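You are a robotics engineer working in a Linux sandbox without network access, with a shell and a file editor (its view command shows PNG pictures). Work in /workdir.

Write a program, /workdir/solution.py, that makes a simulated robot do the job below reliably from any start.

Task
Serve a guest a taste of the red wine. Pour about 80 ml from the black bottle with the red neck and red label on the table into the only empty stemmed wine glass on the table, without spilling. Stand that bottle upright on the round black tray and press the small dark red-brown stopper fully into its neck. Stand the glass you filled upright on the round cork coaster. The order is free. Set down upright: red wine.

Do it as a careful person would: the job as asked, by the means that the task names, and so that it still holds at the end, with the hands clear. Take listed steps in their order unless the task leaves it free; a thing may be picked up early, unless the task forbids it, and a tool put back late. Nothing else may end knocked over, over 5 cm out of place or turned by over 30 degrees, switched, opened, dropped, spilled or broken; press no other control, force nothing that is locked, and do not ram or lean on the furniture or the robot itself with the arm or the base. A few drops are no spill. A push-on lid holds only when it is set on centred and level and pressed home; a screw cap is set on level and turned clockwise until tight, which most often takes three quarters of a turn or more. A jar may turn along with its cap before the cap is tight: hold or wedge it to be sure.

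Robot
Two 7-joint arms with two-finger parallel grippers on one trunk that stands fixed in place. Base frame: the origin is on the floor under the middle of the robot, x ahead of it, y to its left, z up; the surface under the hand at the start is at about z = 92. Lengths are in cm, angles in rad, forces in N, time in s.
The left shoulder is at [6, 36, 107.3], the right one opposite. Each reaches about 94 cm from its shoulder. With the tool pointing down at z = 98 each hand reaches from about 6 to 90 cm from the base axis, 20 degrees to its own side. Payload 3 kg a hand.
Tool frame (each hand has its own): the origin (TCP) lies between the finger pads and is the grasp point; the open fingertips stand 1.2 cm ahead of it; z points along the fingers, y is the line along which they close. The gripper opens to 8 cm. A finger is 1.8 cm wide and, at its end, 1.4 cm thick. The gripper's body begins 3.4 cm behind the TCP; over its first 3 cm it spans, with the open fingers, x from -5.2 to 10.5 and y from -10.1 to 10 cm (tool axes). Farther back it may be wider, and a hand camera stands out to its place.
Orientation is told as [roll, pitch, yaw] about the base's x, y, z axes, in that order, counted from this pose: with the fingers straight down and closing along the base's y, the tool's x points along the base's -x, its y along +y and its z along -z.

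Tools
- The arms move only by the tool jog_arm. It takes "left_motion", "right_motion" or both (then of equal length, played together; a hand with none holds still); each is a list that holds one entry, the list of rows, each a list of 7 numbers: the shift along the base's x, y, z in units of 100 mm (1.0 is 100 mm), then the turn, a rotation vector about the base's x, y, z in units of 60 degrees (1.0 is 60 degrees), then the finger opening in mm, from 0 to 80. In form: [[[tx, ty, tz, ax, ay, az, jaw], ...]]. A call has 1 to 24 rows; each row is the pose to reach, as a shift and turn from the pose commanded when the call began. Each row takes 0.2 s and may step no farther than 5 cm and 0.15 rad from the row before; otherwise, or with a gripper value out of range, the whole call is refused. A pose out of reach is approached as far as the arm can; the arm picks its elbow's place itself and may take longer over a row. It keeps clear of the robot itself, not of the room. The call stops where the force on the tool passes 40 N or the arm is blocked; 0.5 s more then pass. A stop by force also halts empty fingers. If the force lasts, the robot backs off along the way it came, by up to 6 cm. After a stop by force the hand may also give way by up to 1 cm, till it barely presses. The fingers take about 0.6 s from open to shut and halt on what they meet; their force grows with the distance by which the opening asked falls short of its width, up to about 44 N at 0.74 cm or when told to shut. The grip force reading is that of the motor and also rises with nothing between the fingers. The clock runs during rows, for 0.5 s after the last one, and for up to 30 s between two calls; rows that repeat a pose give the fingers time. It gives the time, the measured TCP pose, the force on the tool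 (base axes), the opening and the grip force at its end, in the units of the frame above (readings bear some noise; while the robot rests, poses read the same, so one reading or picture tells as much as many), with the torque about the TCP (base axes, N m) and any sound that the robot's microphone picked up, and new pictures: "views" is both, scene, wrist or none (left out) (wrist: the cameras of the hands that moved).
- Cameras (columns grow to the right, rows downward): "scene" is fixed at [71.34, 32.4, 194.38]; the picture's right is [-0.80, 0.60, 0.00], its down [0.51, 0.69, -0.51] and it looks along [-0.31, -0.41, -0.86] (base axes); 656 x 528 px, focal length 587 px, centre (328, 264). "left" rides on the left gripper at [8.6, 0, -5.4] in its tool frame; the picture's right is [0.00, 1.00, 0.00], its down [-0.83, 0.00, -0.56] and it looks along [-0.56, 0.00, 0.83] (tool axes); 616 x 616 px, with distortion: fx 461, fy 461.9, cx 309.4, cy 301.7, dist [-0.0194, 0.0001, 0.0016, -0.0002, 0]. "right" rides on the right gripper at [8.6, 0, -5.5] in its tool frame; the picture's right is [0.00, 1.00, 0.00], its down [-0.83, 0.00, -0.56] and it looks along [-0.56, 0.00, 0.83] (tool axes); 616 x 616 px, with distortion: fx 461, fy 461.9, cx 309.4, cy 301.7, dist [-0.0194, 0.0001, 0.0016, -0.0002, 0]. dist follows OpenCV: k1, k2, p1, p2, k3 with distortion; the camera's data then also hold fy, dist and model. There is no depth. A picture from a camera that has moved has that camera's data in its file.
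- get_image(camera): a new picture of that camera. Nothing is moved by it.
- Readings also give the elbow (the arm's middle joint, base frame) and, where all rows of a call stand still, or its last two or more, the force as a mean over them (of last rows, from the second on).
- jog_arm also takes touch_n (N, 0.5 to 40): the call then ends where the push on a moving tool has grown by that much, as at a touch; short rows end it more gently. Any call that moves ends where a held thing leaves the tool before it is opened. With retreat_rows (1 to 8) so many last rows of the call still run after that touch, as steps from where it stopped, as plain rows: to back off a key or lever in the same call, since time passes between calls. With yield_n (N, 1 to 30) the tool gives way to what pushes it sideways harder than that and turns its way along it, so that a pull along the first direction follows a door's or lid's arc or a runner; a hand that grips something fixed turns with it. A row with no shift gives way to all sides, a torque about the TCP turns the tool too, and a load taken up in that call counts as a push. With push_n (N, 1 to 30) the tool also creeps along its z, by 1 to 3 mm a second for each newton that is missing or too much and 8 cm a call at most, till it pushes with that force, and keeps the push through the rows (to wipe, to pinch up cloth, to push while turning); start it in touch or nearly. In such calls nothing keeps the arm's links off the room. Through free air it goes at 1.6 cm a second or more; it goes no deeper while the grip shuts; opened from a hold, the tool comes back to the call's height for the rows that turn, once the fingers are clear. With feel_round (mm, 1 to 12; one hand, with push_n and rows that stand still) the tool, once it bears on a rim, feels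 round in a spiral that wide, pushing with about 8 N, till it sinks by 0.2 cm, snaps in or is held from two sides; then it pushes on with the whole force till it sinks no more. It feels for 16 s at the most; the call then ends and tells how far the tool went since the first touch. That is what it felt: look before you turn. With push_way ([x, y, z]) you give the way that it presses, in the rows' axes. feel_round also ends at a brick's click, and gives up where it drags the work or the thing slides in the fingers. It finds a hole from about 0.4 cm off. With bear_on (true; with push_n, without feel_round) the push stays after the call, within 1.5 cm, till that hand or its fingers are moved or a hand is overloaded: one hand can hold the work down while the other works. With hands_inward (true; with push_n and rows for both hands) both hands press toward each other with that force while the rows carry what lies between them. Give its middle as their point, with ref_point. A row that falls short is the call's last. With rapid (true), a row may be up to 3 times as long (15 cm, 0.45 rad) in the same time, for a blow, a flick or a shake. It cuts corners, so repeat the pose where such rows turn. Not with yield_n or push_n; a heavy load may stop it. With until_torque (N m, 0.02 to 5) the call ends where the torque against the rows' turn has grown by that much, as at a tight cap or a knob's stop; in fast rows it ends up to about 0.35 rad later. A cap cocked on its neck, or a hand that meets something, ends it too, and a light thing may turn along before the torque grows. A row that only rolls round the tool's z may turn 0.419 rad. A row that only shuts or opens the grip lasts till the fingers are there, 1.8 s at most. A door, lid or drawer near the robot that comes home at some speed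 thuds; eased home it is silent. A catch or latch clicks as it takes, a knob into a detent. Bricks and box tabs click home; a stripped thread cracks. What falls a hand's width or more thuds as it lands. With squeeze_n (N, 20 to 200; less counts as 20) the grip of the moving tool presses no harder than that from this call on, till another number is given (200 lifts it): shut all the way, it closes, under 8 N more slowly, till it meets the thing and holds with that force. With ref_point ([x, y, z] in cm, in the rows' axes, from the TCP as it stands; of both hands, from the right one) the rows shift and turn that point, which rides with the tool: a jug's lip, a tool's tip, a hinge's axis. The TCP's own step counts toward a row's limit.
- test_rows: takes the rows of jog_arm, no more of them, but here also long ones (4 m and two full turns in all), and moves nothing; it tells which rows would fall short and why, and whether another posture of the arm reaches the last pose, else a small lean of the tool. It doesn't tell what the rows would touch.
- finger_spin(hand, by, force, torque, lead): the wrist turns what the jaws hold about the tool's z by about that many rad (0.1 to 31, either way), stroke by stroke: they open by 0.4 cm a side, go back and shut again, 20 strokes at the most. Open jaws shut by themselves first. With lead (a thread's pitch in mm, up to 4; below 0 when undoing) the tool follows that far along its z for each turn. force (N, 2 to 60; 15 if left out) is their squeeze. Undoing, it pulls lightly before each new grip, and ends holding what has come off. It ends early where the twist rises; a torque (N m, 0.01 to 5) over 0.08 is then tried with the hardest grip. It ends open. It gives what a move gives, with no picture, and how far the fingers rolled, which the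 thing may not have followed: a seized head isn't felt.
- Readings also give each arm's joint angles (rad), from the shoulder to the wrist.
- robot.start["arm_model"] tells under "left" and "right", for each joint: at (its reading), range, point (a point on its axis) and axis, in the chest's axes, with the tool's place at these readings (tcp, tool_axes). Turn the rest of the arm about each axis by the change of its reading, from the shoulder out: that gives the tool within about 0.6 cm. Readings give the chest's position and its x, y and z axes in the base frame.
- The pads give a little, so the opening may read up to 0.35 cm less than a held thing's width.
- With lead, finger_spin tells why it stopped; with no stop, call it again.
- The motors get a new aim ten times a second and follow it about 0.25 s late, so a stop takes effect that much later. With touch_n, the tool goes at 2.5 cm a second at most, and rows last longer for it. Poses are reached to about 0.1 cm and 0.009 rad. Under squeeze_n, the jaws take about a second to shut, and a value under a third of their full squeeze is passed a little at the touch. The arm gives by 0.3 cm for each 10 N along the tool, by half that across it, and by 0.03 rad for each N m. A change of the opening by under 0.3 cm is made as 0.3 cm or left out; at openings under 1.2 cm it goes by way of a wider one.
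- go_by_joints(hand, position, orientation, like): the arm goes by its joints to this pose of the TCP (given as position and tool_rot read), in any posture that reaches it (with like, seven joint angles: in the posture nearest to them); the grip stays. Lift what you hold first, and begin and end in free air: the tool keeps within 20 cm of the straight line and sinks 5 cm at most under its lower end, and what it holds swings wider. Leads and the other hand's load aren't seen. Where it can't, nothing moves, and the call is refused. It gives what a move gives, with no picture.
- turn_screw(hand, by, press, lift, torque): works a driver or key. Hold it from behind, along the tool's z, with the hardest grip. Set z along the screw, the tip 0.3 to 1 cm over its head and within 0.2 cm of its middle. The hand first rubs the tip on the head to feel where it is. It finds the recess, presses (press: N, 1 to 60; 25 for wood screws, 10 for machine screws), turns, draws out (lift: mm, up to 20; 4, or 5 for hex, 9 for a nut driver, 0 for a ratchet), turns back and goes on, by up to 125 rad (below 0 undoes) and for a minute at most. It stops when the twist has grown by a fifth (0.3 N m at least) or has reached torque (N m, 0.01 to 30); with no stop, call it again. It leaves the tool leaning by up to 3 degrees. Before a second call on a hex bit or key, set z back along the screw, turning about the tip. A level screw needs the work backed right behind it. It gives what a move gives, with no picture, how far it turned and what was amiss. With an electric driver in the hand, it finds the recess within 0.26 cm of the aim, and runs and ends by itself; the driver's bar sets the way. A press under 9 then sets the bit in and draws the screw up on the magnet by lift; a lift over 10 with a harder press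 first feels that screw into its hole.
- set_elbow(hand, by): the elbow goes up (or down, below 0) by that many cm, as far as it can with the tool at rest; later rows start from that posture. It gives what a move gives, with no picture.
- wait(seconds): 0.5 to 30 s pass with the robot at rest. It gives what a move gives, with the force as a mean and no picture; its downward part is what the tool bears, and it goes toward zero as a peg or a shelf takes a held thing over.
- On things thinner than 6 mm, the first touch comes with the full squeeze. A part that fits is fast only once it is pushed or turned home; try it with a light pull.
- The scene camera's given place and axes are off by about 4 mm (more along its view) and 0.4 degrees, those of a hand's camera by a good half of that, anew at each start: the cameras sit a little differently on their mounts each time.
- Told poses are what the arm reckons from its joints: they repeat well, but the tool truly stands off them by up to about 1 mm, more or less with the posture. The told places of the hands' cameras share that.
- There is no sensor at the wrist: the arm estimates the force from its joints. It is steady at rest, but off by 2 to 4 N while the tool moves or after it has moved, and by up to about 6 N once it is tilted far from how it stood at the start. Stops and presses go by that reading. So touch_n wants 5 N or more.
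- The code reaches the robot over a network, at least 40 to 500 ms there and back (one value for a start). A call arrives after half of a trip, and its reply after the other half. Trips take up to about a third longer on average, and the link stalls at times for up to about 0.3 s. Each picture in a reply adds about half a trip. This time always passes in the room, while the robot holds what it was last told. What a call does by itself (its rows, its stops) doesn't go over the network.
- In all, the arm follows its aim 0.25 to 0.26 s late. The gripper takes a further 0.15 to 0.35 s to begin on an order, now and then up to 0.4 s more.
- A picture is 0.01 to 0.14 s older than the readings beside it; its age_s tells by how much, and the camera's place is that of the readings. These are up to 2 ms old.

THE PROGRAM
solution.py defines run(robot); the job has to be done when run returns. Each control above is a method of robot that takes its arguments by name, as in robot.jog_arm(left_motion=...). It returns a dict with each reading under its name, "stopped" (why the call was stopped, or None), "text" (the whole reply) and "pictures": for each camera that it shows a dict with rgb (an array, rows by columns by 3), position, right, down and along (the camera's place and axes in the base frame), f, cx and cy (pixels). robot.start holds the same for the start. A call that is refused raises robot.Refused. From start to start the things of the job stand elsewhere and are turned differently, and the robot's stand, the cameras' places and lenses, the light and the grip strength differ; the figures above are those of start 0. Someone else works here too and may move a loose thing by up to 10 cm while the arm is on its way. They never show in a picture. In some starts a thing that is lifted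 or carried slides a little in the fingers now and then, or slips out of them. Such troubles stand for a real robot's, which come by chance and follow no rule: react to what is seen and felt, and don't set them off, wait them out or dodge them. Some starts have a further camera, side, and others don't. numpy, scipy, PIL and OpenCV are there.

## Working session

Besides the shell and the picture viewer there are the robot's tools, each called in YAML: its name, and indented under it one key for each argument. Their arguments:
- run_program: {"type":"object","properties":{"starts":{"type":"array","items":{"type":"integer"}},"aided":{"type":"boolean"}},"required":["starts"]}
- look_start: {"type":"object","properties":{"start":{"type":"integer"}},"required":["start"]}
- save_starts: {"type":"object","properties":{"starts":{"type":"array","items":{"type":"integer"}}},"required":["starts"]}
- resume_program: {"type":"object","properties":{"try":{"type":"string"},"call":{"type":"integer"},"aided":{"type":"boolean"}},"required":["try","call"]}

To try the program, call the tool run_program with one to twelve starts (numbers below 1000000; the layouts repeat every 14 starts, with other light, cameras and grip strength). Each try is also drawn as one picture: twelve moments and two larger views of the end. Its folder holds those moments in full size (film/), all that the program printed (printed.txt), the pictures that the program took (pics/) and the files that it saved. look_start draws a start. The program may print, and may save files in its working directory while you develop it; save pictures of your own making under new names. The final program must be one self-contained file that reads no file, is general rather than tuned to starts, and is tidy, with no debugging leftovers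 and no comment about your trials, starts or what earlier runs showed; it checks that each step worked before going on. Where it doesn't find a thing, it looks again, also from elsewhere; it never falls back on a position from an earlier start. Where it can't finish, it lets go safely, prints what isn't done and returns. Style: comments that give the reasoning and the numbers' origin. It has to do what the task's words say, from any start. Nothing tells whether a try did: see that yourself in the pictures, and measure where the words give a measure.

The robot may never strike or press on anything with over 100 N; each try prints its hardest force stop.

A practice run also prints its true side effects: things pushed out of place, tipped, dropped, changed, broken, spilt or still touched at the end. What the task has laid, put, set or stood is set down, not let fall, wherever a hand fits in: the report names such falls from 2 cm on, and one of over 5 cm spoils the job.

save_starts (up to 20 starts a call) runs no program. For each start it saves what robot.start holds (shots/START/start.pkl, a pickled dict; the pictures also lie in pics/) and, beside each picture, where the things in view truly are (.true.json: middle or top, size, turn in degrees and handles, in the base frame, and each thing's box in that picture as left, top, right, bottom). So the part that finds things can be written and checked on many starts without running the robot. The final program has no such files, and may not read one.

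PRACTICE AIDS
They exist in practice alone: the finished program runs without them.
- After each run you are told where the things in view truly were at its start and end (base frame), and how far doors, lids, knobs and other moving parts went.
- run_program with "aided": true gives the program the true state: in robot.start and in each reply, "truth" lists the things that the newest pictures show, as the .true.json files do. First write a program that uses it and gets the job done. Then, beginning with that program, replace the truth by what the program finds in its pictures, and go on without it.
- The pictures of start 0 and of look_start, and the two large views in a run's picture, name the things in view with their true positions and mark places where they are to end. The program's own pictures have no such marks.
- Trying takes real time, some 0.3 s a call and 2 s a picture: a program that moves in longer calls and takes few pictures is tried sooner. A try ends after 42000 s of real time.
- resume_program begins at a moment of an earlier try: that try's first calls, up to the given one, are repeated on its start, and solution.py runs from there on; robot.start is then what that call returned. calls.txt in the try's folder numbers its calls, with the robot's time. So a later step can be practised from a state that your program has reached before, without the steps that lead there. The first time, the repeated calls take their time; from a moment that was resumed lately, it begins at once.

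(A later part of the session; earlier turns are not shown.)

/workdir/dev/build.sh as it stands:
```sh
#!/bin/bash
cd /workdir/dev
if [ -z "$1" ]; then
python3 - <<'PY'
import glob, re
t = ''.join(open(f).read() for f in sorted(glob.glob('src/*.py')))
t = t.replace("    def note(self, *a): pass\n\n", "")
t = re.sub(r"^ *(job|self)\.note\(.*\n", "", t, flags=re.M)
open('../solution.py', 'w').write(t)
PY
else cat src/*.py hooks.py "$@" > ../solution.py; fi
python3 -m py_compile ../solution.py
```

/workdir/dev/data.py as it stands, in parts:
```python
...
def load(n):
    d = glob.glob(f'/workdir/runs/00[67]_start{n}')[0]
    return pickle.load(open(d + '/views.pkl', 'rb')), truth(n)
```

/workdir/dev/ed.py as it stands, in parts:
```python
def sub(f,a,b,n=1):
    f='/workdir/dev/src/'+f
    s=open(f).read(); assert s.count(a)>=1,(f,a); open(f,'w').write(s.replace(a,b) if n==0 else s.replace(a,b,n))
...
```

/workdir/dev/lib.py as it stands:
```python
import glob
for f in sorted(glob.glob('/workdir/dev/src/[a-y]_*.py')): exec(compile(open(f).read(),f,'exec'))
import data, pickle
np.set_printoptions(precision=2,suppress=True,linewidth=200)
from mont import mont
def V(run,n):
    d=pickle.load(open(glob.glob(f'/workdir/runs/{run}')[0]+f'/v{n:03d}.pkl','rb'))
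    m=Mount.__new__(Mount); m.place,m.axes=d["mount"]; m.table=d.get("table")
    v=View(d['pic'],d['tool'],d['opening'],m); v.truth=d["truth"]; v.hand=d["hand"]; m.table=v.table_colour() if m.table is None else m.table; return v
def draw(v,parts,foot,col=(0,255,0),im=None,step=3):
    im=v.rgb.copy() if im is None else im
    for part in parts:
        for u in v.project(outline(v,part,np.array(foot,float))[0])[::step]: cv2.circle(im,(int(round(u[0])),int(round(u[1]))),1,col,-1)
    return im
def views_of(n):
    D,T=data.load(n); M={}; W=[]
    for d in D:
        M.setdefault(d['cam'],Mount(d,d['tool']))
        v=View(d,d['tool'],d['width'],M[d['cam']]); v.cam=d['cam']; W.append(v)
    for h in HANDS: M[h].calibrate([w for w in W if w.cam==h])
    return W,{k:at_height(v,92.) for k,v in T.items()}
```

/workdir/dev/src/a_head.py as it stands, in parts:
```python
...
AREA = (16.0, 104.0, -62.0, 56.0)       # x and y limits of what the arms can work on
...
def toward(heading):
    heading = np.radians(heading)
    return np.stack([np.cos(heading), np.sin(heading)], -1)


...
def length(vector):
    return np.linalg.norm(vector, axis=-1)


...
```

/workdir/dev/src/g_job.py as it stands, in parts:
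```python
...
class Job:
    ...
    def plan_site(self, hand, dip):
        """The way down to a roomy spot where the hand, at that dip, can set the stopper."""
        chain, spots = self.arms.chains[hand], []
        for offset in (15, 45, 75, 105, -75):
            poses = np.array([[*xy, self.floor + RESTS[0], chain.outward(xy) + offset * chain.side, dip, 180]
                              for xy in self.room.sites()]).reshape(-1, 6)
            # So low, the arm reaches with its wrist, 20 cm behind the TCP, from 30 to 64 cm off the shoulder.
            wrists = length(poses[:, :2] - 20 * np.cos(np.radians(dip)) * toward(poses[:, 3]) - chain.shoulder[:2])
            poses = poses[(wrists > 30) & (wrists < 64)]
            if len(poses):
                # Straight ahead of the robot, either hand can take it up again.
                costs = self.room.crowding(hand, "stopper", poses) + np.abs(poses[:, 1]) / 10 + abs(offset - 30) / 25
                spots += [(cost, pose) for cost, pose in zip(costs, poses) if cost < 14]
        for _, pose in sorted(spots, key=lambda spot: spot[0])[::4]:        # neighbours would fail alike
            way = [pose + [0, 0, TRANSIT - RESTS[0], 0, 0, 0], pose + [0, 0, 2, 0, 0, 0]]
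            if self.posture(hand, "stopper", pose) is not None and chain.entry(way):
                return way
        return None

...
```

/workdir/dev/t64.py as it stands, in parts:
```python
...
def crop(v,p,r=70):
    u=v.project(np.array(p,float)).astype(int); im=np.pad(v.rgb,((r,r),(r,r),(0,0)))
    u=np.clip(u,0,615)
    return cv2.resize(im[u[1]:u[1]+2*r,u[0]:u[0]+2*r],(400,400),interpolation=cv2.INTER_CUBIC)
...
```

```bash
cd /workdir/dev; cat src/c_find.py src/f_pour.py
```

```text
# ---------------------------------------------------------------- finding things

# Every thing of the job is round and stands upright, so two numbers place it.
#   marks: (layer, height, inner radius, outer radius, wanted): that ring, seen in the plane
#          at that height, should show that layer (1) or not (0); "round" asks for edges
#          that run along the ring. They tell the thing from its neighbours.
#   parts: convex pieces whose outlines give the exact place.
#   least: the lowest score that is believed; it lies between those of the thing and of its likes.
THINGS = {
    "tray": dict(
        marks=[("grey", 0.4, 0, 12, 1), ("wood", 2.4, 12.5, 14, 0), ("round", 2.4, 14.1, 14.5, 1)],
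        parts=[[(2.4, 14.5)]], least=0.08),
    "coaster": dict(
        marks=[("bright", 0.6, 0, 4.6, 1), ("bright", 0.6, 5.4, 6.4, 0), ("round", 0.6, 4.8, 5.2, 1)],
        parts=[[(0, 5.0), (0.6, 5.0)]], least=0.07),
    "stopper": dict(
        marks=[("maroon", 3.4, 0, 1.3, 1), ("maroon", 2.6, 2.6, 3.4, 0), ("round", 3.4, 1.45, 1.75, 1)],
        parts=[STOPPER_HEAD, STOPPER_HEAD[2:]], least=0.08),
    # The black mouth tells the red neck from a glass of red wine. It stands so high that
    # few of a survey's views show it, which lowers its score there.
    "bottle": dict(
        marks=[("red", 28.6, 0, 0.7, 1), ("red", 30.4, 0, 0.7, 1), ("red", 29.5, 4.0, 5.0, 0),
               ("wood", 18, 0, 2.5, 0), ("dark", 33.3, 0, 0.9, 1), ("round", 33.3, 1.3, 1.7, 1)],
        parts=[[(26.5, 1.52), (33.0, 1.56)], [(32.85, 1.6)], [(33.3, 0.95)]], least=0.012, least_in_survey=0.003),
    "glass": dict(
        marks=[("round", 21.2, 3.15, 3.35, 1), ("round", 0.2, 3.7, 3.95, 1),
               ("wood", 11.5, 0, 2.5, 1), ("red", 11.5, 0, 2.5, 0)],
        parts=[[(21.2, 3.25)], GLASS_BOWL, GLASS_FOOT], least=0.009),
}
# On the tray, grey shows through the bowl as well as wood, and the foot hardly shows.
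MOVED_GLASS = dict(
    marks=[("round", 21.2, 3.15, 3.35, 1), ("round", 14, 4.15, 4.55, 1),
           ("dark", 11.5, 0, 2.5, 0), ("red", 11.5, 0, 2.5, 0)],
    parts=THINGS["glass"]["parts"], least=0.014)
STOPPERED_BOTTLE = dict(
    marks=[("red", 28.6, 0, 0.7, 1), ("red", 29.5, 4.0, 5.0, 0),
           ("maroon", 35.0, 0, 1.3, 1), ("round", 35.0, 1.45, 1.75, 1)],
    parts=[[(26.5, 1.52), (34.8, 1.65), (35.0, 1.4)], [(35.0, 1.4)]], least=0.008)
# How the stopper may come to rest: the tilt of its axis, and the height of its head's middle.
RESTS = {0: 2.55, 67: 1.8, 90: 1.62, 180: 0.85}


def filled_glass(amount):
    """The glass with that much wine in it, whose surface shows as a dim disc and hides the foot."""
    level = np.interp(amount, *CAPACITY.T[::-1])
    radius = np.interp(level, *np.transpose(GLASS_BOWL))
    return dict(marks=[("round", 21.2, 3.15, 3.35, 1), ("round", level, radius - 0.2, radius + 0.2, 1),
                       ("dim", level, 0, 0.8 * radius, 1), ("red", level, 0, 0.8 * radius, 0)],
                parts=[[(21.2, 3.25)], GLASS_BOWL], least=0.022)


def mark_map(views, mark, floor, box, step):
    """Mean over the views of how well one mark is met, for a thing at each place of the box."""
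    layer, height, inner, outer, wanted = mark
    cells = int(outer / step) + 2
    offsets = grid((-cells, cells + 0.5, -cells, cells + 0.5), 1.0) * step
    radius = length(offsets)
    ring = (ramp(radius, inner - step, inner) * ramp(-radius, -outer - step, -outer)).astype(np.float32)
    ring /= ring.sum()
    spin = 2 * np.radians(bearing(offsets))
    places = grid(box, step)
    wider = places[0, 0] + (grid((0, places.shape[0] + 2 * cells, 0, places.shape[1] + 2 * cells), 1.0) - cells) * step

    def spread(image, kernel):
        return cv2.filter2D(image, -1, kernel.astype(np.float32))[cells:-cells, cells:-cells]

    total = cover = 0.0
    for view in views:
        pixels = view.project(at_height(wider, floor + height))
        free = sample(view.free, pixels)
        if layer == "round":
            # The edge direction as a doubled angle: light and dark lines count alike, and
            # straight wood grain cancels round the ring. 0.03 is the slope of mere grain.
            light = sample(view.layer("light"), pixels)
            gx, gy = cv2.Sobel(light, -1, 0, 1) / 8, cv2.Sobel(light, -1, 1, 0) / 8
            weight = free / (blur(gx * gx + gy * gy, 0.8) + 0.03 ** 2)
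            met = (spread(blur(gx * gx - gy * gy, 0.8) * weight, ring * np.cos(spin))
                   + spread(blur(2 * gx * gy, 0.8) * weight, ring * np.sin(spin)))
            met = cv2.dilate(met, np.ones((3, 3), np.uint8))    # views disagree by a cell
        else:
            shown = sample(view.layer(layer), pixels)
            met = spread((shown if wanted else 1 - shown) * free, ring)
        total, cover = total + met, cover + spread(free, ring)
    return np.maximum(total, 0) / (cover + 0.1 * len(views))


def outline(view, part, foot, lean=np.eye(3)):
    """Points on the edge of a convex part as this view sees it, and the edge's normals in pixels."""
    points = rings(part) @ lean.T + foot
    pixels = view.project(points)
    corners = cv2.convexHull(pixels.astype(np.float32), returnPoints=False).ravel()
    corners = np.append(corners, corners[0])
    run = np.append(0, np.cumsum(length(np.diff(pixels[corners], axis=0))))
    even = np.linspace(0, run[-1], 100, endpoint=False)
    points = np.stack([np.interp(even, run, values) for values in points[corners].T], -1)
    pixels = view.project(points)
    along = np.roll(pixels, -1, 0) - np.roll(pixels, 1, 0)
    return points, along[:, ::-1] * [1, -1] / (length(along)[:, None] + 1e-9)


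def edge_fit(views, parts, foot, shifts, lean=np.eye(3)):
    """How sharply the views show the parts' outlines for the thing at foot plus each shift."""
    total = cover = 0.0
    for view in views:
        for part in parts:
            points, normals = outline(view, part, foot, lean)
            pixels = view.project(points + shifts[:, None])
            slope = view.layer("slope")
            gx, gy = sample(slope[..., :3], pixels), sample(slope[..., 3:], pixels)
            across = length(gx * normals[:, :1] + gy * normals[:, 1:])
            along = length(gx * normals[:, 1:] - gy * normals[:, :1])
            # Saturating, so that a few glints don't outweigh a faint but whole edge.
            edge = np.maximum(across - along, 0)
            free = sample(view.free, pixels)
            total, cover = total + (edge / (edge + 0.08) * free).sum(1), cover + free.sum(1)
    return total / (cover + 20)


def refine(views, parts, foot, reach=0.9, free_height=False):
    """The foot that fits the outlines best, by ever finer search, and the fit's quality."""
    foot = np.array(foot, float)
    for span, count in ((reach, 13), (reach / 5, 7), (reach / 15, 7)):
        steps = np.linspace(-span, span, count)
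        shifts = np.stack(np.meshgrid(steps, steps, steps if free_height else [0.0]), -1).reshape(-1, 3)
        fit = edge_fit(views, parts, foot, shifts)
        foot += shifts[fit.argmax()]
    return foot, fit.max()


def find(views, thing, floor, box, taken=()):
    """The likeliest foot of a thing within the box and away from taken places, and its score."""
    # A glass's rim is a line of 2 pixels, so the search grid's cells may span 1.5 at most.
    top = max(mark[1] for mark in thing["marks"])
    middle = np.array([np.mean(box[:2]), np.mean(box[2:]), floor + top])
    step = np.clip(min(1.5 * length(view.eye - middle) / view.focal[0] for view in views), 0.06, 0.2)
    step = 0.2 if box == AREA else step
    score = np.prod([mark_map(views, mark, floor, box, step) for mark in thing["marks"]], 0)
    places, found = grid(box, step), []
    for place in taken:
        score[length(places - place[:2]) < 5] = 0
    for _ in range(4):
        best = np.unravel_index(score.argmax(), score.shape)
        foot, fit = refine(views, thing["parts"], at_height(places[best], floor), 4.5 * step)
        found.append((foot, score[best] * fit))
        score[length(places - places[best]) < 2] = 0
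    return max(found, key=lambda item: item[1])


def rest_fit(view, pixel, ground, tilt, heading, telling):
    """How well the stopper, resting thus, explains the maroon patch at a pixel and the light plug
    beside it, which counts where the mask telling is set. Returns that and the stopper's foot."""
    lean = turn([0, 0, np.radians(heading)]) @ turn([0, np.radians(tilt), 0])
    aimed = pixel
    for _ in range(2):      # the plug hides part of the head, so the drawing's own patch corrects the aim
        ray = view.ray(aimed)
        middle = view.eye + ray * (ground + RESTS[tilt] - view.eye[2]) / ray[2]
        head, plug = (view.cover((rings(part) - RESTS[0] * UP) @ lean.T + middle) for part in (STOPPER_HEAD, PLUG))
        near = np.nonzero(view.cover(middle + rings([(-1, 3.3), (1, 3.3)])) * view.free)
        head, plug = head[near], plug[near]
        head, plug = (head, plug * (1 - head)) if ray @ lean[:, 2] < 0 else (head * (1 - plug), plug)
        aimed = 2 * pixel - np.array(near[::-1]) @ head / max(head.sum(), 1)
    maroon, cork = view.layer("maroon")[near], view.layer("cork")[near]
    # Overlap by union. The allowance keeps a plug that is hidden, and rightly unseen, from counting as a miss.
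    allowance = 0.03 * head.sum() + 1
    overlaps = [(np.minimum(drawn, seen).sum() + allowance) / (np.maximum(drawn, seen).sum() + allowance)
                for drawn, seen in ((head, maroon), (plug * telling[near], cork * (1 - maroon) * telling[near]))]
    return np.prod(overlaps) * head.any(), middle - RESTS[tilt] * UP


def find_rest(views, ground, at, reach):
    """The stopper within reach of its last place, however it lies: score, foot, tilt, and the heading of its head."""
    place = at["stopper"]
    found = [(0.0, place, 0, 0)]
    for view in views:
        telling = 1 - view.cover(at["coaster"] + rings([(0, 5.4), (COASTER_H, 5.4)]))       # it is of cork, too
        red_bottle = view.cover(at["bottle"] + rings([(0, 4.3), (23, 4.3), (BOTTLE_H + 1, 2.2)]))
        patches = (view.layer("maroon") * view.free * (1 - red_bottle) > 0.5).astype(np.uint8)
        stats, centres = cv2.connectedComponentsWithStats(patches)[2:]
        for area, pixel in zip(stats[1:, cv2.CC_STAT_AREA], centres[1:]):
            ray = view.ray(pixel)
            depth = (view.eye[2] - place[2] - 1.7) / max(-ray[2], 0.01)
            xy = (view.eye + depth * ray)[:2]
            # The head covers 4 to 12 square cm, by the side that it shows; blur adds to that.
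            if length(xy - place[:2]) < reach and 3 < area * depth ** 2 / view.focal.prod() < 20:
                found += [(*rest_fit(view, pixel, ground(xy), tilt, heading, telling), tilt, heading)
                          for tilt in RESTS for heading in range(0, 360 if tilt % 180 else 1, 10)]
    return max(found, key=lambda item: item[0])


# ---------------------------------------------------------------- pouring

SERVING, SHORTFALL = 80.0, 7.0      # ml; a glass that lacks more than that is topped up
# The mouth's way: tilt, how far ahead and left of the glass's axis, and height. It comes in
# over the rim before any wine can run, and stays a little short because the stream arcs
# forward. All along, the neck clears the glass by 1 cm and the foot the tray's rim by 3.
MOUTH_WAY = np.array([(0, -2, -13.6, 37.6), (30, -1, -6, 36), (55, 0, -0.8, 28), (70, 0, -0.6, 25.4), (90, 0, -0.6, 24.2)])
BODY_GRIP = 12.6    # about the filled bottle's centre of mass; the palm then clears the tray's rim
DRY_TILT = 75.0     # even a full bottle keeps its wine up to about 80 degrees
EYE_LEVEL = 12.9    # just over the wine's surface, which then shows as a line
NECK = [[(27.2, 1.52), (BOTTLE_H, 1.52)], [(BOTTLE_H, 0.95)]]       # from the red foil up, and the bore


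class Gauge:
    """Reads the wine in the glass from how far up the bowl has darkened."""

    def __init__(self, view, foot, held):
        self.held = held        # what the glass is known to hold
        self.heights = np.arange(9.35, 15, 0.04)
        radii = np.interp(self.heights, *np.transpose(GLASS_BOWL))
        across = at_height(toward(bearing(foot - view.eye) + 90), 0.0)
        spread = radii[:, None] * np.linspace(-0.75, 0.75, 61)
        self.points = foot + self.heights[:, None, None] * UP + spread[..., None] * across
        self.empty = self.light(view)
        # Where the room behind the bowl is as dark as wine, nothing can be told.
        self.weight = ramp(self.empty, 3.6, 4.3)

    def light(self, view):
        return sample(blur(view.log.mean(2), 1.0), view.project(self.points))

    def read(self, view):
        """The surface glints, so the dark edge lies 1.1 mm under it."""
        darker = ramp(self.empty - self.light(view), 0.2, 0.6)
        votes = ((darker - 0.5) * self.weight).mean(1)
        edge = self.heights[np.append(0, np.cumsum(votes))[:-1].argmax()]
        return max(np.interp(edge + 0.11, *CAPACITY.T), self.held)


class Pour:
    """The right hand tilts the bottle to the left over the glass; the left hand's camera watches."""

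    def __init__(self, job):
        self.job, self.arms = job, job.arms
        self.slid = 0.0         # how far the bottle has sunk between the pads
        # With level fingers the right wrist rolls freely only when turned some 38 degrees outward.
        self.heading = self.arms.chains["right"].outward(job.at["tray"][:2] + [0, -6]) - 38

    @property
    def tilt(self):
        return 180 - self.arms.pose["right"][5]

    @property
    def mouth(self):
        """The mouth in the right tool's frame; the pads grip 5 mm short of the bottle's axis."""
        return np.array([BOTTLE_H - BODY_GRIP - self.slid, 0, 0.5])

    def pose(self, tilt):
        ahead, left, height = (np.interp(tilt, MOUTH_WAY[:, 0], values) for values in MOUTH_WAY.T[1:])
        mouth = self.job.at["glass"] + at_height(ahead * toward(self.heading) + left * toward(self.heading + 90), height)
        return np.append(mouth - aim(self.heading, 0, 180 - tilt) @ self.mouth, [self.heading, 0, 180 - tilt])

    def tilt_to(self, tilt, spin=4.0):
        way = [self.pose(angle) for angle in np.linspace(self.tilt, tilt, 20)[1:]]
        self.arms.follow("right", way, pace=spin / 2, spin=spin)

    def take_bottle(self):
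        """Grasp the bottle round its body with level fingers, coming from behind."""
        job, arms = self.job, self.arms

        def pose(back, height=BODY_GRIP):
            return np.append(job.at["bottle"] + at_height(-back * toward(self.heading), height), [self.heading, 0, 180])

        planned = job.at["bottle"]
        job.overlook("left", "tray")
        job.go("right", [pose(8, TRANSIT - 4), pose(8), pose(0.5), self.pose(45), self.pose(90)])
        arms.follow("right", [pose(8)], pace=4.5)
        job.confirm("left", "tray", "glass", "bottle")
        if length(job.at["bottle"] - planned) > 1.5:
            raise Trouble("the bottle was moved")
        # The body fills the jaws to 2.5 mm a side, so this hand's own camera has the last word.
        view = arms.look("right", settle=False)
        job.at["bottle"] = refine([view], [[(0, BOTTLE_R), (21, BOTTLE_R)]], job.at["bottle"], 0.7)[0]
        job.note("bottle", job.at["bottle"], 0, True)
        arms.follow("right", [pose(6)])
        if arms.follow("right", [pose(0.5)], pace=1.0, touch_n=7):
            raise Trouble("the hand met the bottle on its way round it")
        arms.grip("right", 200, 2 * BOTTLE_R)
        job.load["right"] = "bottle", BODY_GRIP, arms.pose["right"].copy()

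    def watch(self):
        """Bring the left camera to the wine's level, 27 cm from the glass; at a dip of 32 it looks level."""
        job, arms, choices = self.job, self.arms, []
        # From 60 degrees to the right, the dark bottle is never behind the wine.
        for offset in (-60, -52, -68, -44, -76):
            heading = self.heading + offset
            eye = job.at["glass"] + at_height(-27 * toward(heading), EYE_LEVEL)
            pose = np.append(eye - aim(heading, 32, 0) @ arms.mounts["left"].place, [heading, 32, 0])
            way = [pose + [0, 0, 26, 0, 0, 0], pose]
            if arms.chains["left"].entry(way):
                choices.append((job.room.crowding("left", None, pose[None])[0] + abs(offset + 60) / 8, way))
        if not choices:
            raise Trouble("the left camera can't be brought beside the glass")
        way = min(choices, key=lambda choice: choice[0])[1]
        arms.travel("left", way)
        arms.follow("left", way[1:], pace=4.0)

    def check(self):
        """Look whether the glass is in its place and the bottle has slid. Returns the view and the glass's foot in it."""
        job, view = self.job, self.arms.look("left")
        foot, fit = refine([view], THINGS["glass"]["parts"], job.at["glass"], 0.8, free_height=True)
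        job.note("glass", foot, fit, True)
        if fit < 0.2:
            raise Trouble("the glass isn't where it was stood")
        place, axes = self.arms.tool("right")
        base = place + axes @ self.mouth - BOTTLE_H * axes[:, 0]
        # Sideways, the search allows for the hand's give under the load and for the camera's error.
        slides, aside = np.arange(-1.5, 5.5, 0.1), grid((-0.6, 0.65, -0.75, 0.8), 0.15).reshape(-1, 1, 2)
        shifts = (aside @ axes[:, 1:].T - slides[:, None] * axes[:, 0]).reshape(-1, 3)
        foil = base + np.linspace(27.8, 31.8, 9)[:, None] * axes[:, 0]
        red = sample(view.layer("red"), view.project(foil + shifts[:, None])).mean(1)
        score = red * edge_fit([view], NECK, base, shifts, axes[:, [1, 2, 0]])
        slide = slides[score.argmax() % len(slides)]
        job.note("slide", np.append(slide, shifts[score.argmax()] @ axes), score.max(), True)
        if score.max() < 0.05:
            raise Trouble("the bottle's neck isn't where the hand should hold it")
        # The tilted neck points at the camera, so small slides can't be told from noise.
        if abs(slide) > 1.0:
            self.slid = max(self.slid + slide, 0.0)
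            job.load["right"] = "bottle", BODY_GRIP + self.slid, job.load["right"][2]
        return view, foot

    def flow(self, gauge):
        """Tilt on by the gauge's readings, till the wine on its way will make up the serving."""
        arms, job, times, amounts = self.arms, self.job, [], []
        # The first drops alone heave the surface by 12 ml, so topping up has to aim beyond that.
        goal = max(SERVING, job.poured + 18)
        while self.tilt < 98:               # steeper, it would glug and splash; by then it has run dry
            amounts.append(gauge.read(arms.look("left", settle=False)))
            times.append(arms.readings["clock"])
            cycle = min(np.diff(times)[-3:], default=1.0)
            # The surface heaves by several ml, so a line is laid through the last 5.5 s of readings.
            since = np.array(times) - times[-1]
            recent = since > -max(5.5, 2.5 * cycle)
            rate, job.poured = (np.polyfit(since[recent], np.array(amounts)[recent], 1) if recent.sum() > 2
                                else (0.0, amounts[-1]))
            job.note("flow", np.array([times[-1], self.tilt, amounts[-1], job.poured, rate, cycle]), 0, True)
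            # Wine goes on coming for about 1.5 cycles, but the stream heaps the surface up by one cycle's worth.
            spare = (goal - job.poured) / max(rate, 0.5) - 0.5 * cycle
            if spare < cycle:
                time.sleep(max(spare, 0))
                return
            # Each degree sets some 60 ml free. The stream (ml/s) is thinned toward the end,
            # and till it starts the bottle creeps on by 0.4 degrees a second.
            wanted = np.clip((goal - job.poured) / 6, 2, 5) if job.poured > 4 else 10
            step = np.clip(cycle * (0.04 * (wanted - rate) + rate / 60), -0.7, 0.9)
            arms.nudge("right", self.pose(self.tilt + step))
        job.dry = True

    def fill(self):
        """Pour, let the wine come to rest and read it; top it up if it falls short."""
        job, resume = self.job, DRY_TILT + 4
        self.tilt_to(DRY_TILT, spin=3.0)
        self.check()
        self.tilt_to(DRY_TILT)
        gauge = Gauge(*self.check(), job.poured)
        while not job.served:
            self.tilt_to(resume, spin=0.7)      # any faster, a wave would spurt from the mouth
            self.flow(gauge)
            resume = self.tilt - 1.5
            self.tilt_to(DRY_TILT, spin=8.0)
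            self.arms.call("wait", seconds=2)
            job.poured = gauge.held = gauge.read(self.arms.look("left"))
            job.note("poured", np.array([job.poured]), 0, True)

    def run(self):
        job, arms = self.job, self.arms
        self.take_bottle()
        self.watch()
        arms.follow("right", [self.pose(0)], pace=1.0)
        self.check()
        if self.slid > 3:                   # so far off its middle, the bottle would pry the jaws open
            raise Slipped(f"the bottle slid {self.slid:.1f} cm through the fingers")
        try:
            self.fill()
        finally:
            if job.poured > 10:
                job.sought["glass"] = filled_glass(job.poured)
            if arms.held["right"] is not None:
                self.tilt_to(0)
        self.check()
        job.put("right")
        job.rise("left")
        job.confirm("left", "tray", "glass", "bottle")
```

```bash
cd /workdir/dev; cat t67.py; python3 - <<'E'
import json,numpy as np
from PIL import Image
j=json.load(open('../start0/pics/000_scene.json')); print(j)
im=Image.open('../start0/pics/000_scene.png'); print(im.size)
im.crop((456,0,656,400)).resize((600,1200)).save('o.png')
E
```

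```text
from lib import *
import time,types,sys
s=pickle.load(open('../shots/0/start.pkl','rb'))
from multiprocessing import Pool
def one(n):
    run=f"024_start{n}"
    W=[V(run,k) for k in range(7)]; T={k:at_height(v,92.) for k,v in data.truth(n).items()}
    for h in HANDS:
        t=np.median([w.table_colour() for w in W if w.hand==h],0)
        for w in W:
            if w.hand==h: w.mount.table=t
    j=Job.__new__(Job); j.at=T; j.floor=92.; j.failed=[]; j.arms=types.SimpleNamespace(chains={h:Chain(s,h) for h in HANDS})
    j.room=Room(W,T,92.,{h:j.arms.chains[h].shoulder for h in HANDS})
    out=[]
    for g in (0,1):
        T['bottle']=T['tray']+([-1,-6,.4] if not g else [6.5,-2,.4]); T['glass']=T['coaster']+.6*UP if g else T['tray']+[1,7.6,.4]
        o=f'{n} g{g}'
        for h in HANDS:
            for dip in (31,90,112):
                t=time.process_time(); w=j.plan_site(h,dip)
                o+=f' | {h[0]}{dip} '+(f'{w[1][0]:.0f},{w[1][1]:.0f} o{w[1][3]-j.arms.chains[h].outward(w[1][:2]):.0f}' if w else 'NONE')+f' {time.process_time()-t:.1f}s'
        out.append(o)
    return '\n'.join(out)
with Pool(2) as p:
    for r in p.imap(one,range(42,54)): print(r)
{'position': [71.34, 32.4, 194.38], 'right': [-0.803, 0.5959, 0.0], 'down': [0.5109, 0.6884, -0.5149], 'along': [-0.3068, -0.4135, -0.8573], 'f': 587.3, 'cx': 328.0, 'cy': 264.0, 'age_s': 0.042}
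(656, 528)
```

```bash
cd /workdir/dev; python3 - <<'E'
from PIL import Image
im=Image.open('../runs/029_start47/film/06_194s.png'); print(im.size)
im=Image.open('../runs/029_start47/film/09_358s.png'); print(im.size)
im.resize((im.width*2,im.height*2)).save('o.png')
E
ls ../runs/029_start47/pics | head; ls ../runs/029_start47/pics | grep scene | head; cat ../runs/029_start47/pics/000_scene.json
```

```text
(640, 400)
(640, 400)
000_left.json
000_left.png
000_right.json
000_right.png
000_scene.json
000_scene.png
000_side.json
000_side.png
003_left.json
003_left.png
000_scene.json
000_scene.png
{"position": [97.72, 60.41, 180.35], "right": [-0.8316, 0.5554, 0.0], "down": [0.3374, 0.5052, -0.7943], "along": [-0.4412, -0.6605, -0.6075], "f": 543.6, "cx": 328.0, "cy": 264.0, "age_s": 0.025}
```

View /workdir/dev/o.png

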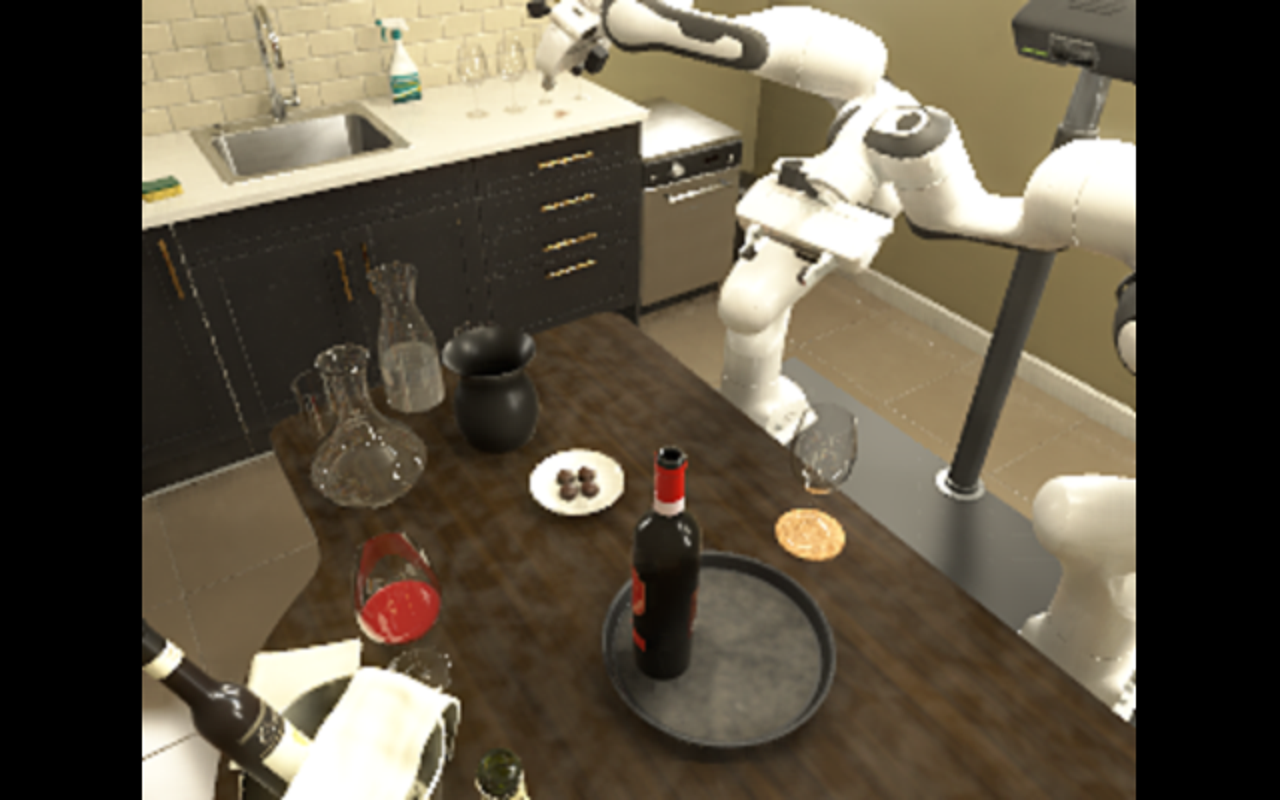

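```bash
cd /workdir/dev; cp -r src src_029; python3 - <<'E'
from ed import *
sub('src/g_job.py','''            # So low, the arm reaches with its wrist, 20 cm behind the TCP, from 30 to 64 cm off the shoulder.
            wrists = length(poses[:, :2] - 20 * np.cos(np.radians(dip)) * toward(poses[:, 3]) - chain.shoulder[:2])
            poses = poses[(wrists > 30) & (wrists < 64)]
''','''            # So low, the arm reaches with its wrist, 20 cm behind the TCP, from 30 to 64 cm off the
            # shoulder. Behind the table's edge the wrist would meet the parked arm's elbow.
            wrists = poses[:, :2] - 20 * np.cos(np.radians(dip)) * toward(poses[:, 3])
            reach = length(wrists - chain.shoulder[:2])
            poses = poses[(reach > 30) & (reach < 64) & (wrists[:, 0] > AREA[0])]
''')
E
cat ed.py; cat lib.py | head -20; ./build.sh; awk 'length>120{print FILENAME": "FNR": "length}' src/*.py; timeout 550 python3 t67.py
```

```text
def sub(f,a,b,n=1):
    f='/workdir/dev/src/'+f
    s=open(f).read(); assert s.count(a)>=1,(f,a); open(f,'w').write(s.replace(a,b) if n==0 else s.replace(a,b,n))
def cut(f,a,b,new):
    f='/workdir/dev/src/'+f
    s=open(f).read(); i=s.index(a); j=s.index(b,i) if b else len(s); open(f,'w').write(s[:i]+new+s[j:])
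import glob
for f in sorted(glob.glob('/workdir/dev/src/[a-y]_*.py')): exec(compile(open(f).read(),f,'exec'))
import data, pickle
np.set_printoptions(precision=2,suppress=True,linewidth=200)
from mont import mont
def V(run,n):
    d=pickle.load(open(glob.glob(f'/workdir/runs/{run}')[0]+f'/v{n:03d}.pkl','rb'))
    m=Mount.__new__(Mount); m.place,m.axes=d["mount"]; m.table=d.get("table")
    v=View(d['pic'],d['tool'],d['opening'],m); v.truth=d["truth"]; v.hand=d["hand"]; m.table=v.table_colour() if m.table is None else m.table; return v
def draw(v,parts,foot,col=(0,255,0),im=None,step=3):
    im=v.rgb.copy() if im is None else im
    for part in parts:
        for u in v.project(outline(v,part,np.array(foot,float))[0])[::step]: cv2.circle(im,(int(round(u[0])),int(round(u[1]))),1,col,-1)
    return im
def views_of(n):
    D,T=data.load(n); M={}; W=[]
    for d in D:
        M.setdefault(d['cam'],Mount(d,d['tool']))
        v=View(d,d['tool'],d['width'],M[d['cam']]); v.cam=d['cam']; W.append(v)
    for h in HANDS: M[h].calibrate([w for w in W if w.cam==h])
src/b_view.py: 26: 129
src/e_arm.py: 160: 122
src/f_pour.py: 9: 123
src/f_pour.py: 61: 121
src/f_pour.py: 110: 122
src/g_job.py: 197: 125
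src/g_job.py: 449: 124
src/g_job.py: 460: 125
src/g_job.py: 507: 122
src/g_job.py: 563: 121
src/g_job.py: 649: 129
42 g0 | l31 30,-4 o45 0.1s | l90 30,-4 o45 0.1s | l112 28,20 o45 0.1s | r31 28,20 o-15 0.2s | r90 30,-4 o-45 0.1s | r112 34,-16 o-45 0.1s
42 g1 | l31 30,-4 o45 0.1s | l90 30,-4 o45 0.1s | l112 28,20 o45 0.1s | r31 28,20 o-15 0.2s | r90 30,-4 o-45 0.1s | r112 30,-8 o75 0.5s
43 g0 | l31 30,0 o45 0.1s | l90 30,0 o45 0.1s | l112 28,-4 o45 0.1s | r31 30,0 o-45 0.1s | r90 30,0 o-15 0.1s | r112 28,-8 o-45 0.1s
43 g1 | l31 30,0 o45 0.1s | l90 30,0 o45 0.1s | l112 28,-4 o45 0.1s | r31 30,0 o-45 0.1s | r90 30,0 o-15 0.1s | r112 28,-8 o-45 0.1s
44 g0 | l31 44,-12 o45 0.2s | l90 30,4 o45 0.1s | l112 30,4 o15 0.1s | r31 30,4 o-15 0.1s | r90 30,4 o-15 0.1s | r112 44,-8 o-45 0.1s
44 g1 | l31 28,30 o105 0.3s | l90 28,8 o45 0.1s | l112 28,8 o15 0.1s | r31 28,8 o-45 0.1s | r90 NONE 0.3s | r112 44,-8 o-45 0.1s
45 g0 | l31 32,0 o45 0.1s | l90 32,0 o45 0.1s | l112 30,-4 o45 0.1s | r31 36,0 o-15 0.1s | r90 32,0 o-15 0.1s | r112 28,-6 o-15 0.1s
45 g1 | l31 32,0 o45 0.1s | l90 32,0 o45 0.1s | l112 30,-4 o45 0.1s | r31 36,0 o-15 0.1s | r90 32,0 o-15 0.1s | r112 28,-6 o-15 0.1s
46 g0 | l31 32,0 o45 0.1s | l90 28,-6 o15 0.1s | l112 28,-6 o15 0.1s | r31 36,0 o-15 0.1s | r90 30,-2 o-45 0.1s | r112 28,-6 o-45 0.1s
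46 g1 | l31 32,0 o45 0.1s | l90 28,-6 o15 0.1s | l112 30,-6 o15 0.1s | r31 36,0 o-15 0.1s | r90 30,-2 o-45 0.1s | r112 28,-6 o-45 0.1s
47 g0 | l31 38,-4 o45 0.1s | l90 28,-8 o15 0.1s | l112 30,-8 o45 0.3s | r31 40,-4 o-15 0.1s | r90 36,-6 o-15 0.1s | r112 28,-8 o-15 0.1s
47 g1 | l31 30,-14 o45 0.1s | l90 38,28 o15 0.5s | l112 30,30 o15 0.6s | r31 42,-12 o-45 0.1s | r90 38,-10 o-45 0.1s | r112 36,-10 o-45 0.1s
48 g0 | l31 38,-10 o45 0.1s | l90 38,-8 o45 0.1s | l112 30,26 o15 0.5s | r31 38,-8 o-45 0.1s | r90 38,-10 o-15 0.1s | r112 34,-14 o-45 0.1s
48 g1 | l31 38,34 o75 0.2s | l90 36,22 o15 0.3s | l112 30,26 o15 0.3s | r31 28,20 o-45 0.1s | r90 36,-14 o-45 0.1s | r112 34,-14 o-45 0.1s
49 g0 | l31 36,0 o15 0.1s | l90 36,0 o15 0.1s | l112 34,-2 o15 0.1s | r31 36,0 o-15 0.1s | r90 36,0 o-15 0.1s | r112 32,-4 o-15 0.1s
49 g1 | l31 36,0 o15 0.1s | l90 36,0 o15 0.1s | l112 34,-2 o15 0.1s | r31 36,0 o-15 0.1s | r90 36,0 o-15 0.1s | r112 32,-4 o-15 0.1s
50 g0 | l31 32,-2 o45 0.1s | l90 30,-4 o45 0.1s | l112 28,-10 o45 0.1s | r31 32,-2 o-45 0.1s | r90 32,-2 o-45 0.1s | r112 28,-14 o-45 0.1s
50 g1 | l31 32,-2 o45 0.1s | l90 30,-4 o45 0.1s | l112 28,-10 o45 0.1s | r31 32,-2 o-45 0.1s | r90 32,-2 o-45 0.1s | r112 32,-18 o-15 0.3s
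51 g0 | l31 42,0 o45 0.1s | l90 40,-2 o45 0.1s | l112 38,-4 o45 0.1s | r31 42,0 o-15 0.1s | r90 42,0 o-15 0.1s | r112 38,-4 o-45 0.1s
51 g1 | l31 38,-8 o105 0.1s | l90 40,46 o45 0.7s | l112 32,34 o15 0.2s | r31 40,-12 o-45 0.1s | r90 44,0 o-45 0.1s | r112 40,-4 o-45 0.1s
52 g0 | l31 32,0 o45 0.1s | l90 32,0 o15 0.1s | l112 32,0 o15 0.1s | r31 32,0 o-45 0.1s | r90 32,0 o-15 0.1s | r112 38,-16 o-15 0.1s
52 g1 | l31 38,36 o75 0.1s | l90 40,-10 o45 0.1s | l112 30,30 o15 0.5s | r31 28,20 o-15 0.1s | r90 42,-14 o-45 0.3s | r112 38,-16 o-15 0.1s
53 g0 | l31 36,0 o45 0.1s | l90 32,0 o15 0.1s | l112 32,-2 o45 0.1s | r31 36,0 o-45 0.1s | r90 32,0 o-15 0.1s | r112 32,-6 o-45 0.1s
53 g1 | l31 36,0 o45 0.1s | l90 32,0 o15 0.1s | l112 32,-2 o45 0.1s | r31 36,0 o-45 0.1s | r90 32,0 o-15 0.1s | r112 32,-6 o-45 0.1sTraceback (most recent call last):
  File "<stdin>", line 2, in <module>
  File "/workdir/dev/ed.py", line 3, in sub
    s=open(f).read(); assert s.count(a)>=1,(f,a); open(f,'w').write(s.replace(a,b) if n==0 else s.replace(a,b,n))
      ~~~~^^^
FileNotFoundError: [Errno 2] No such file or directory: '/workdir/dev/src/src/g_job.py'
```

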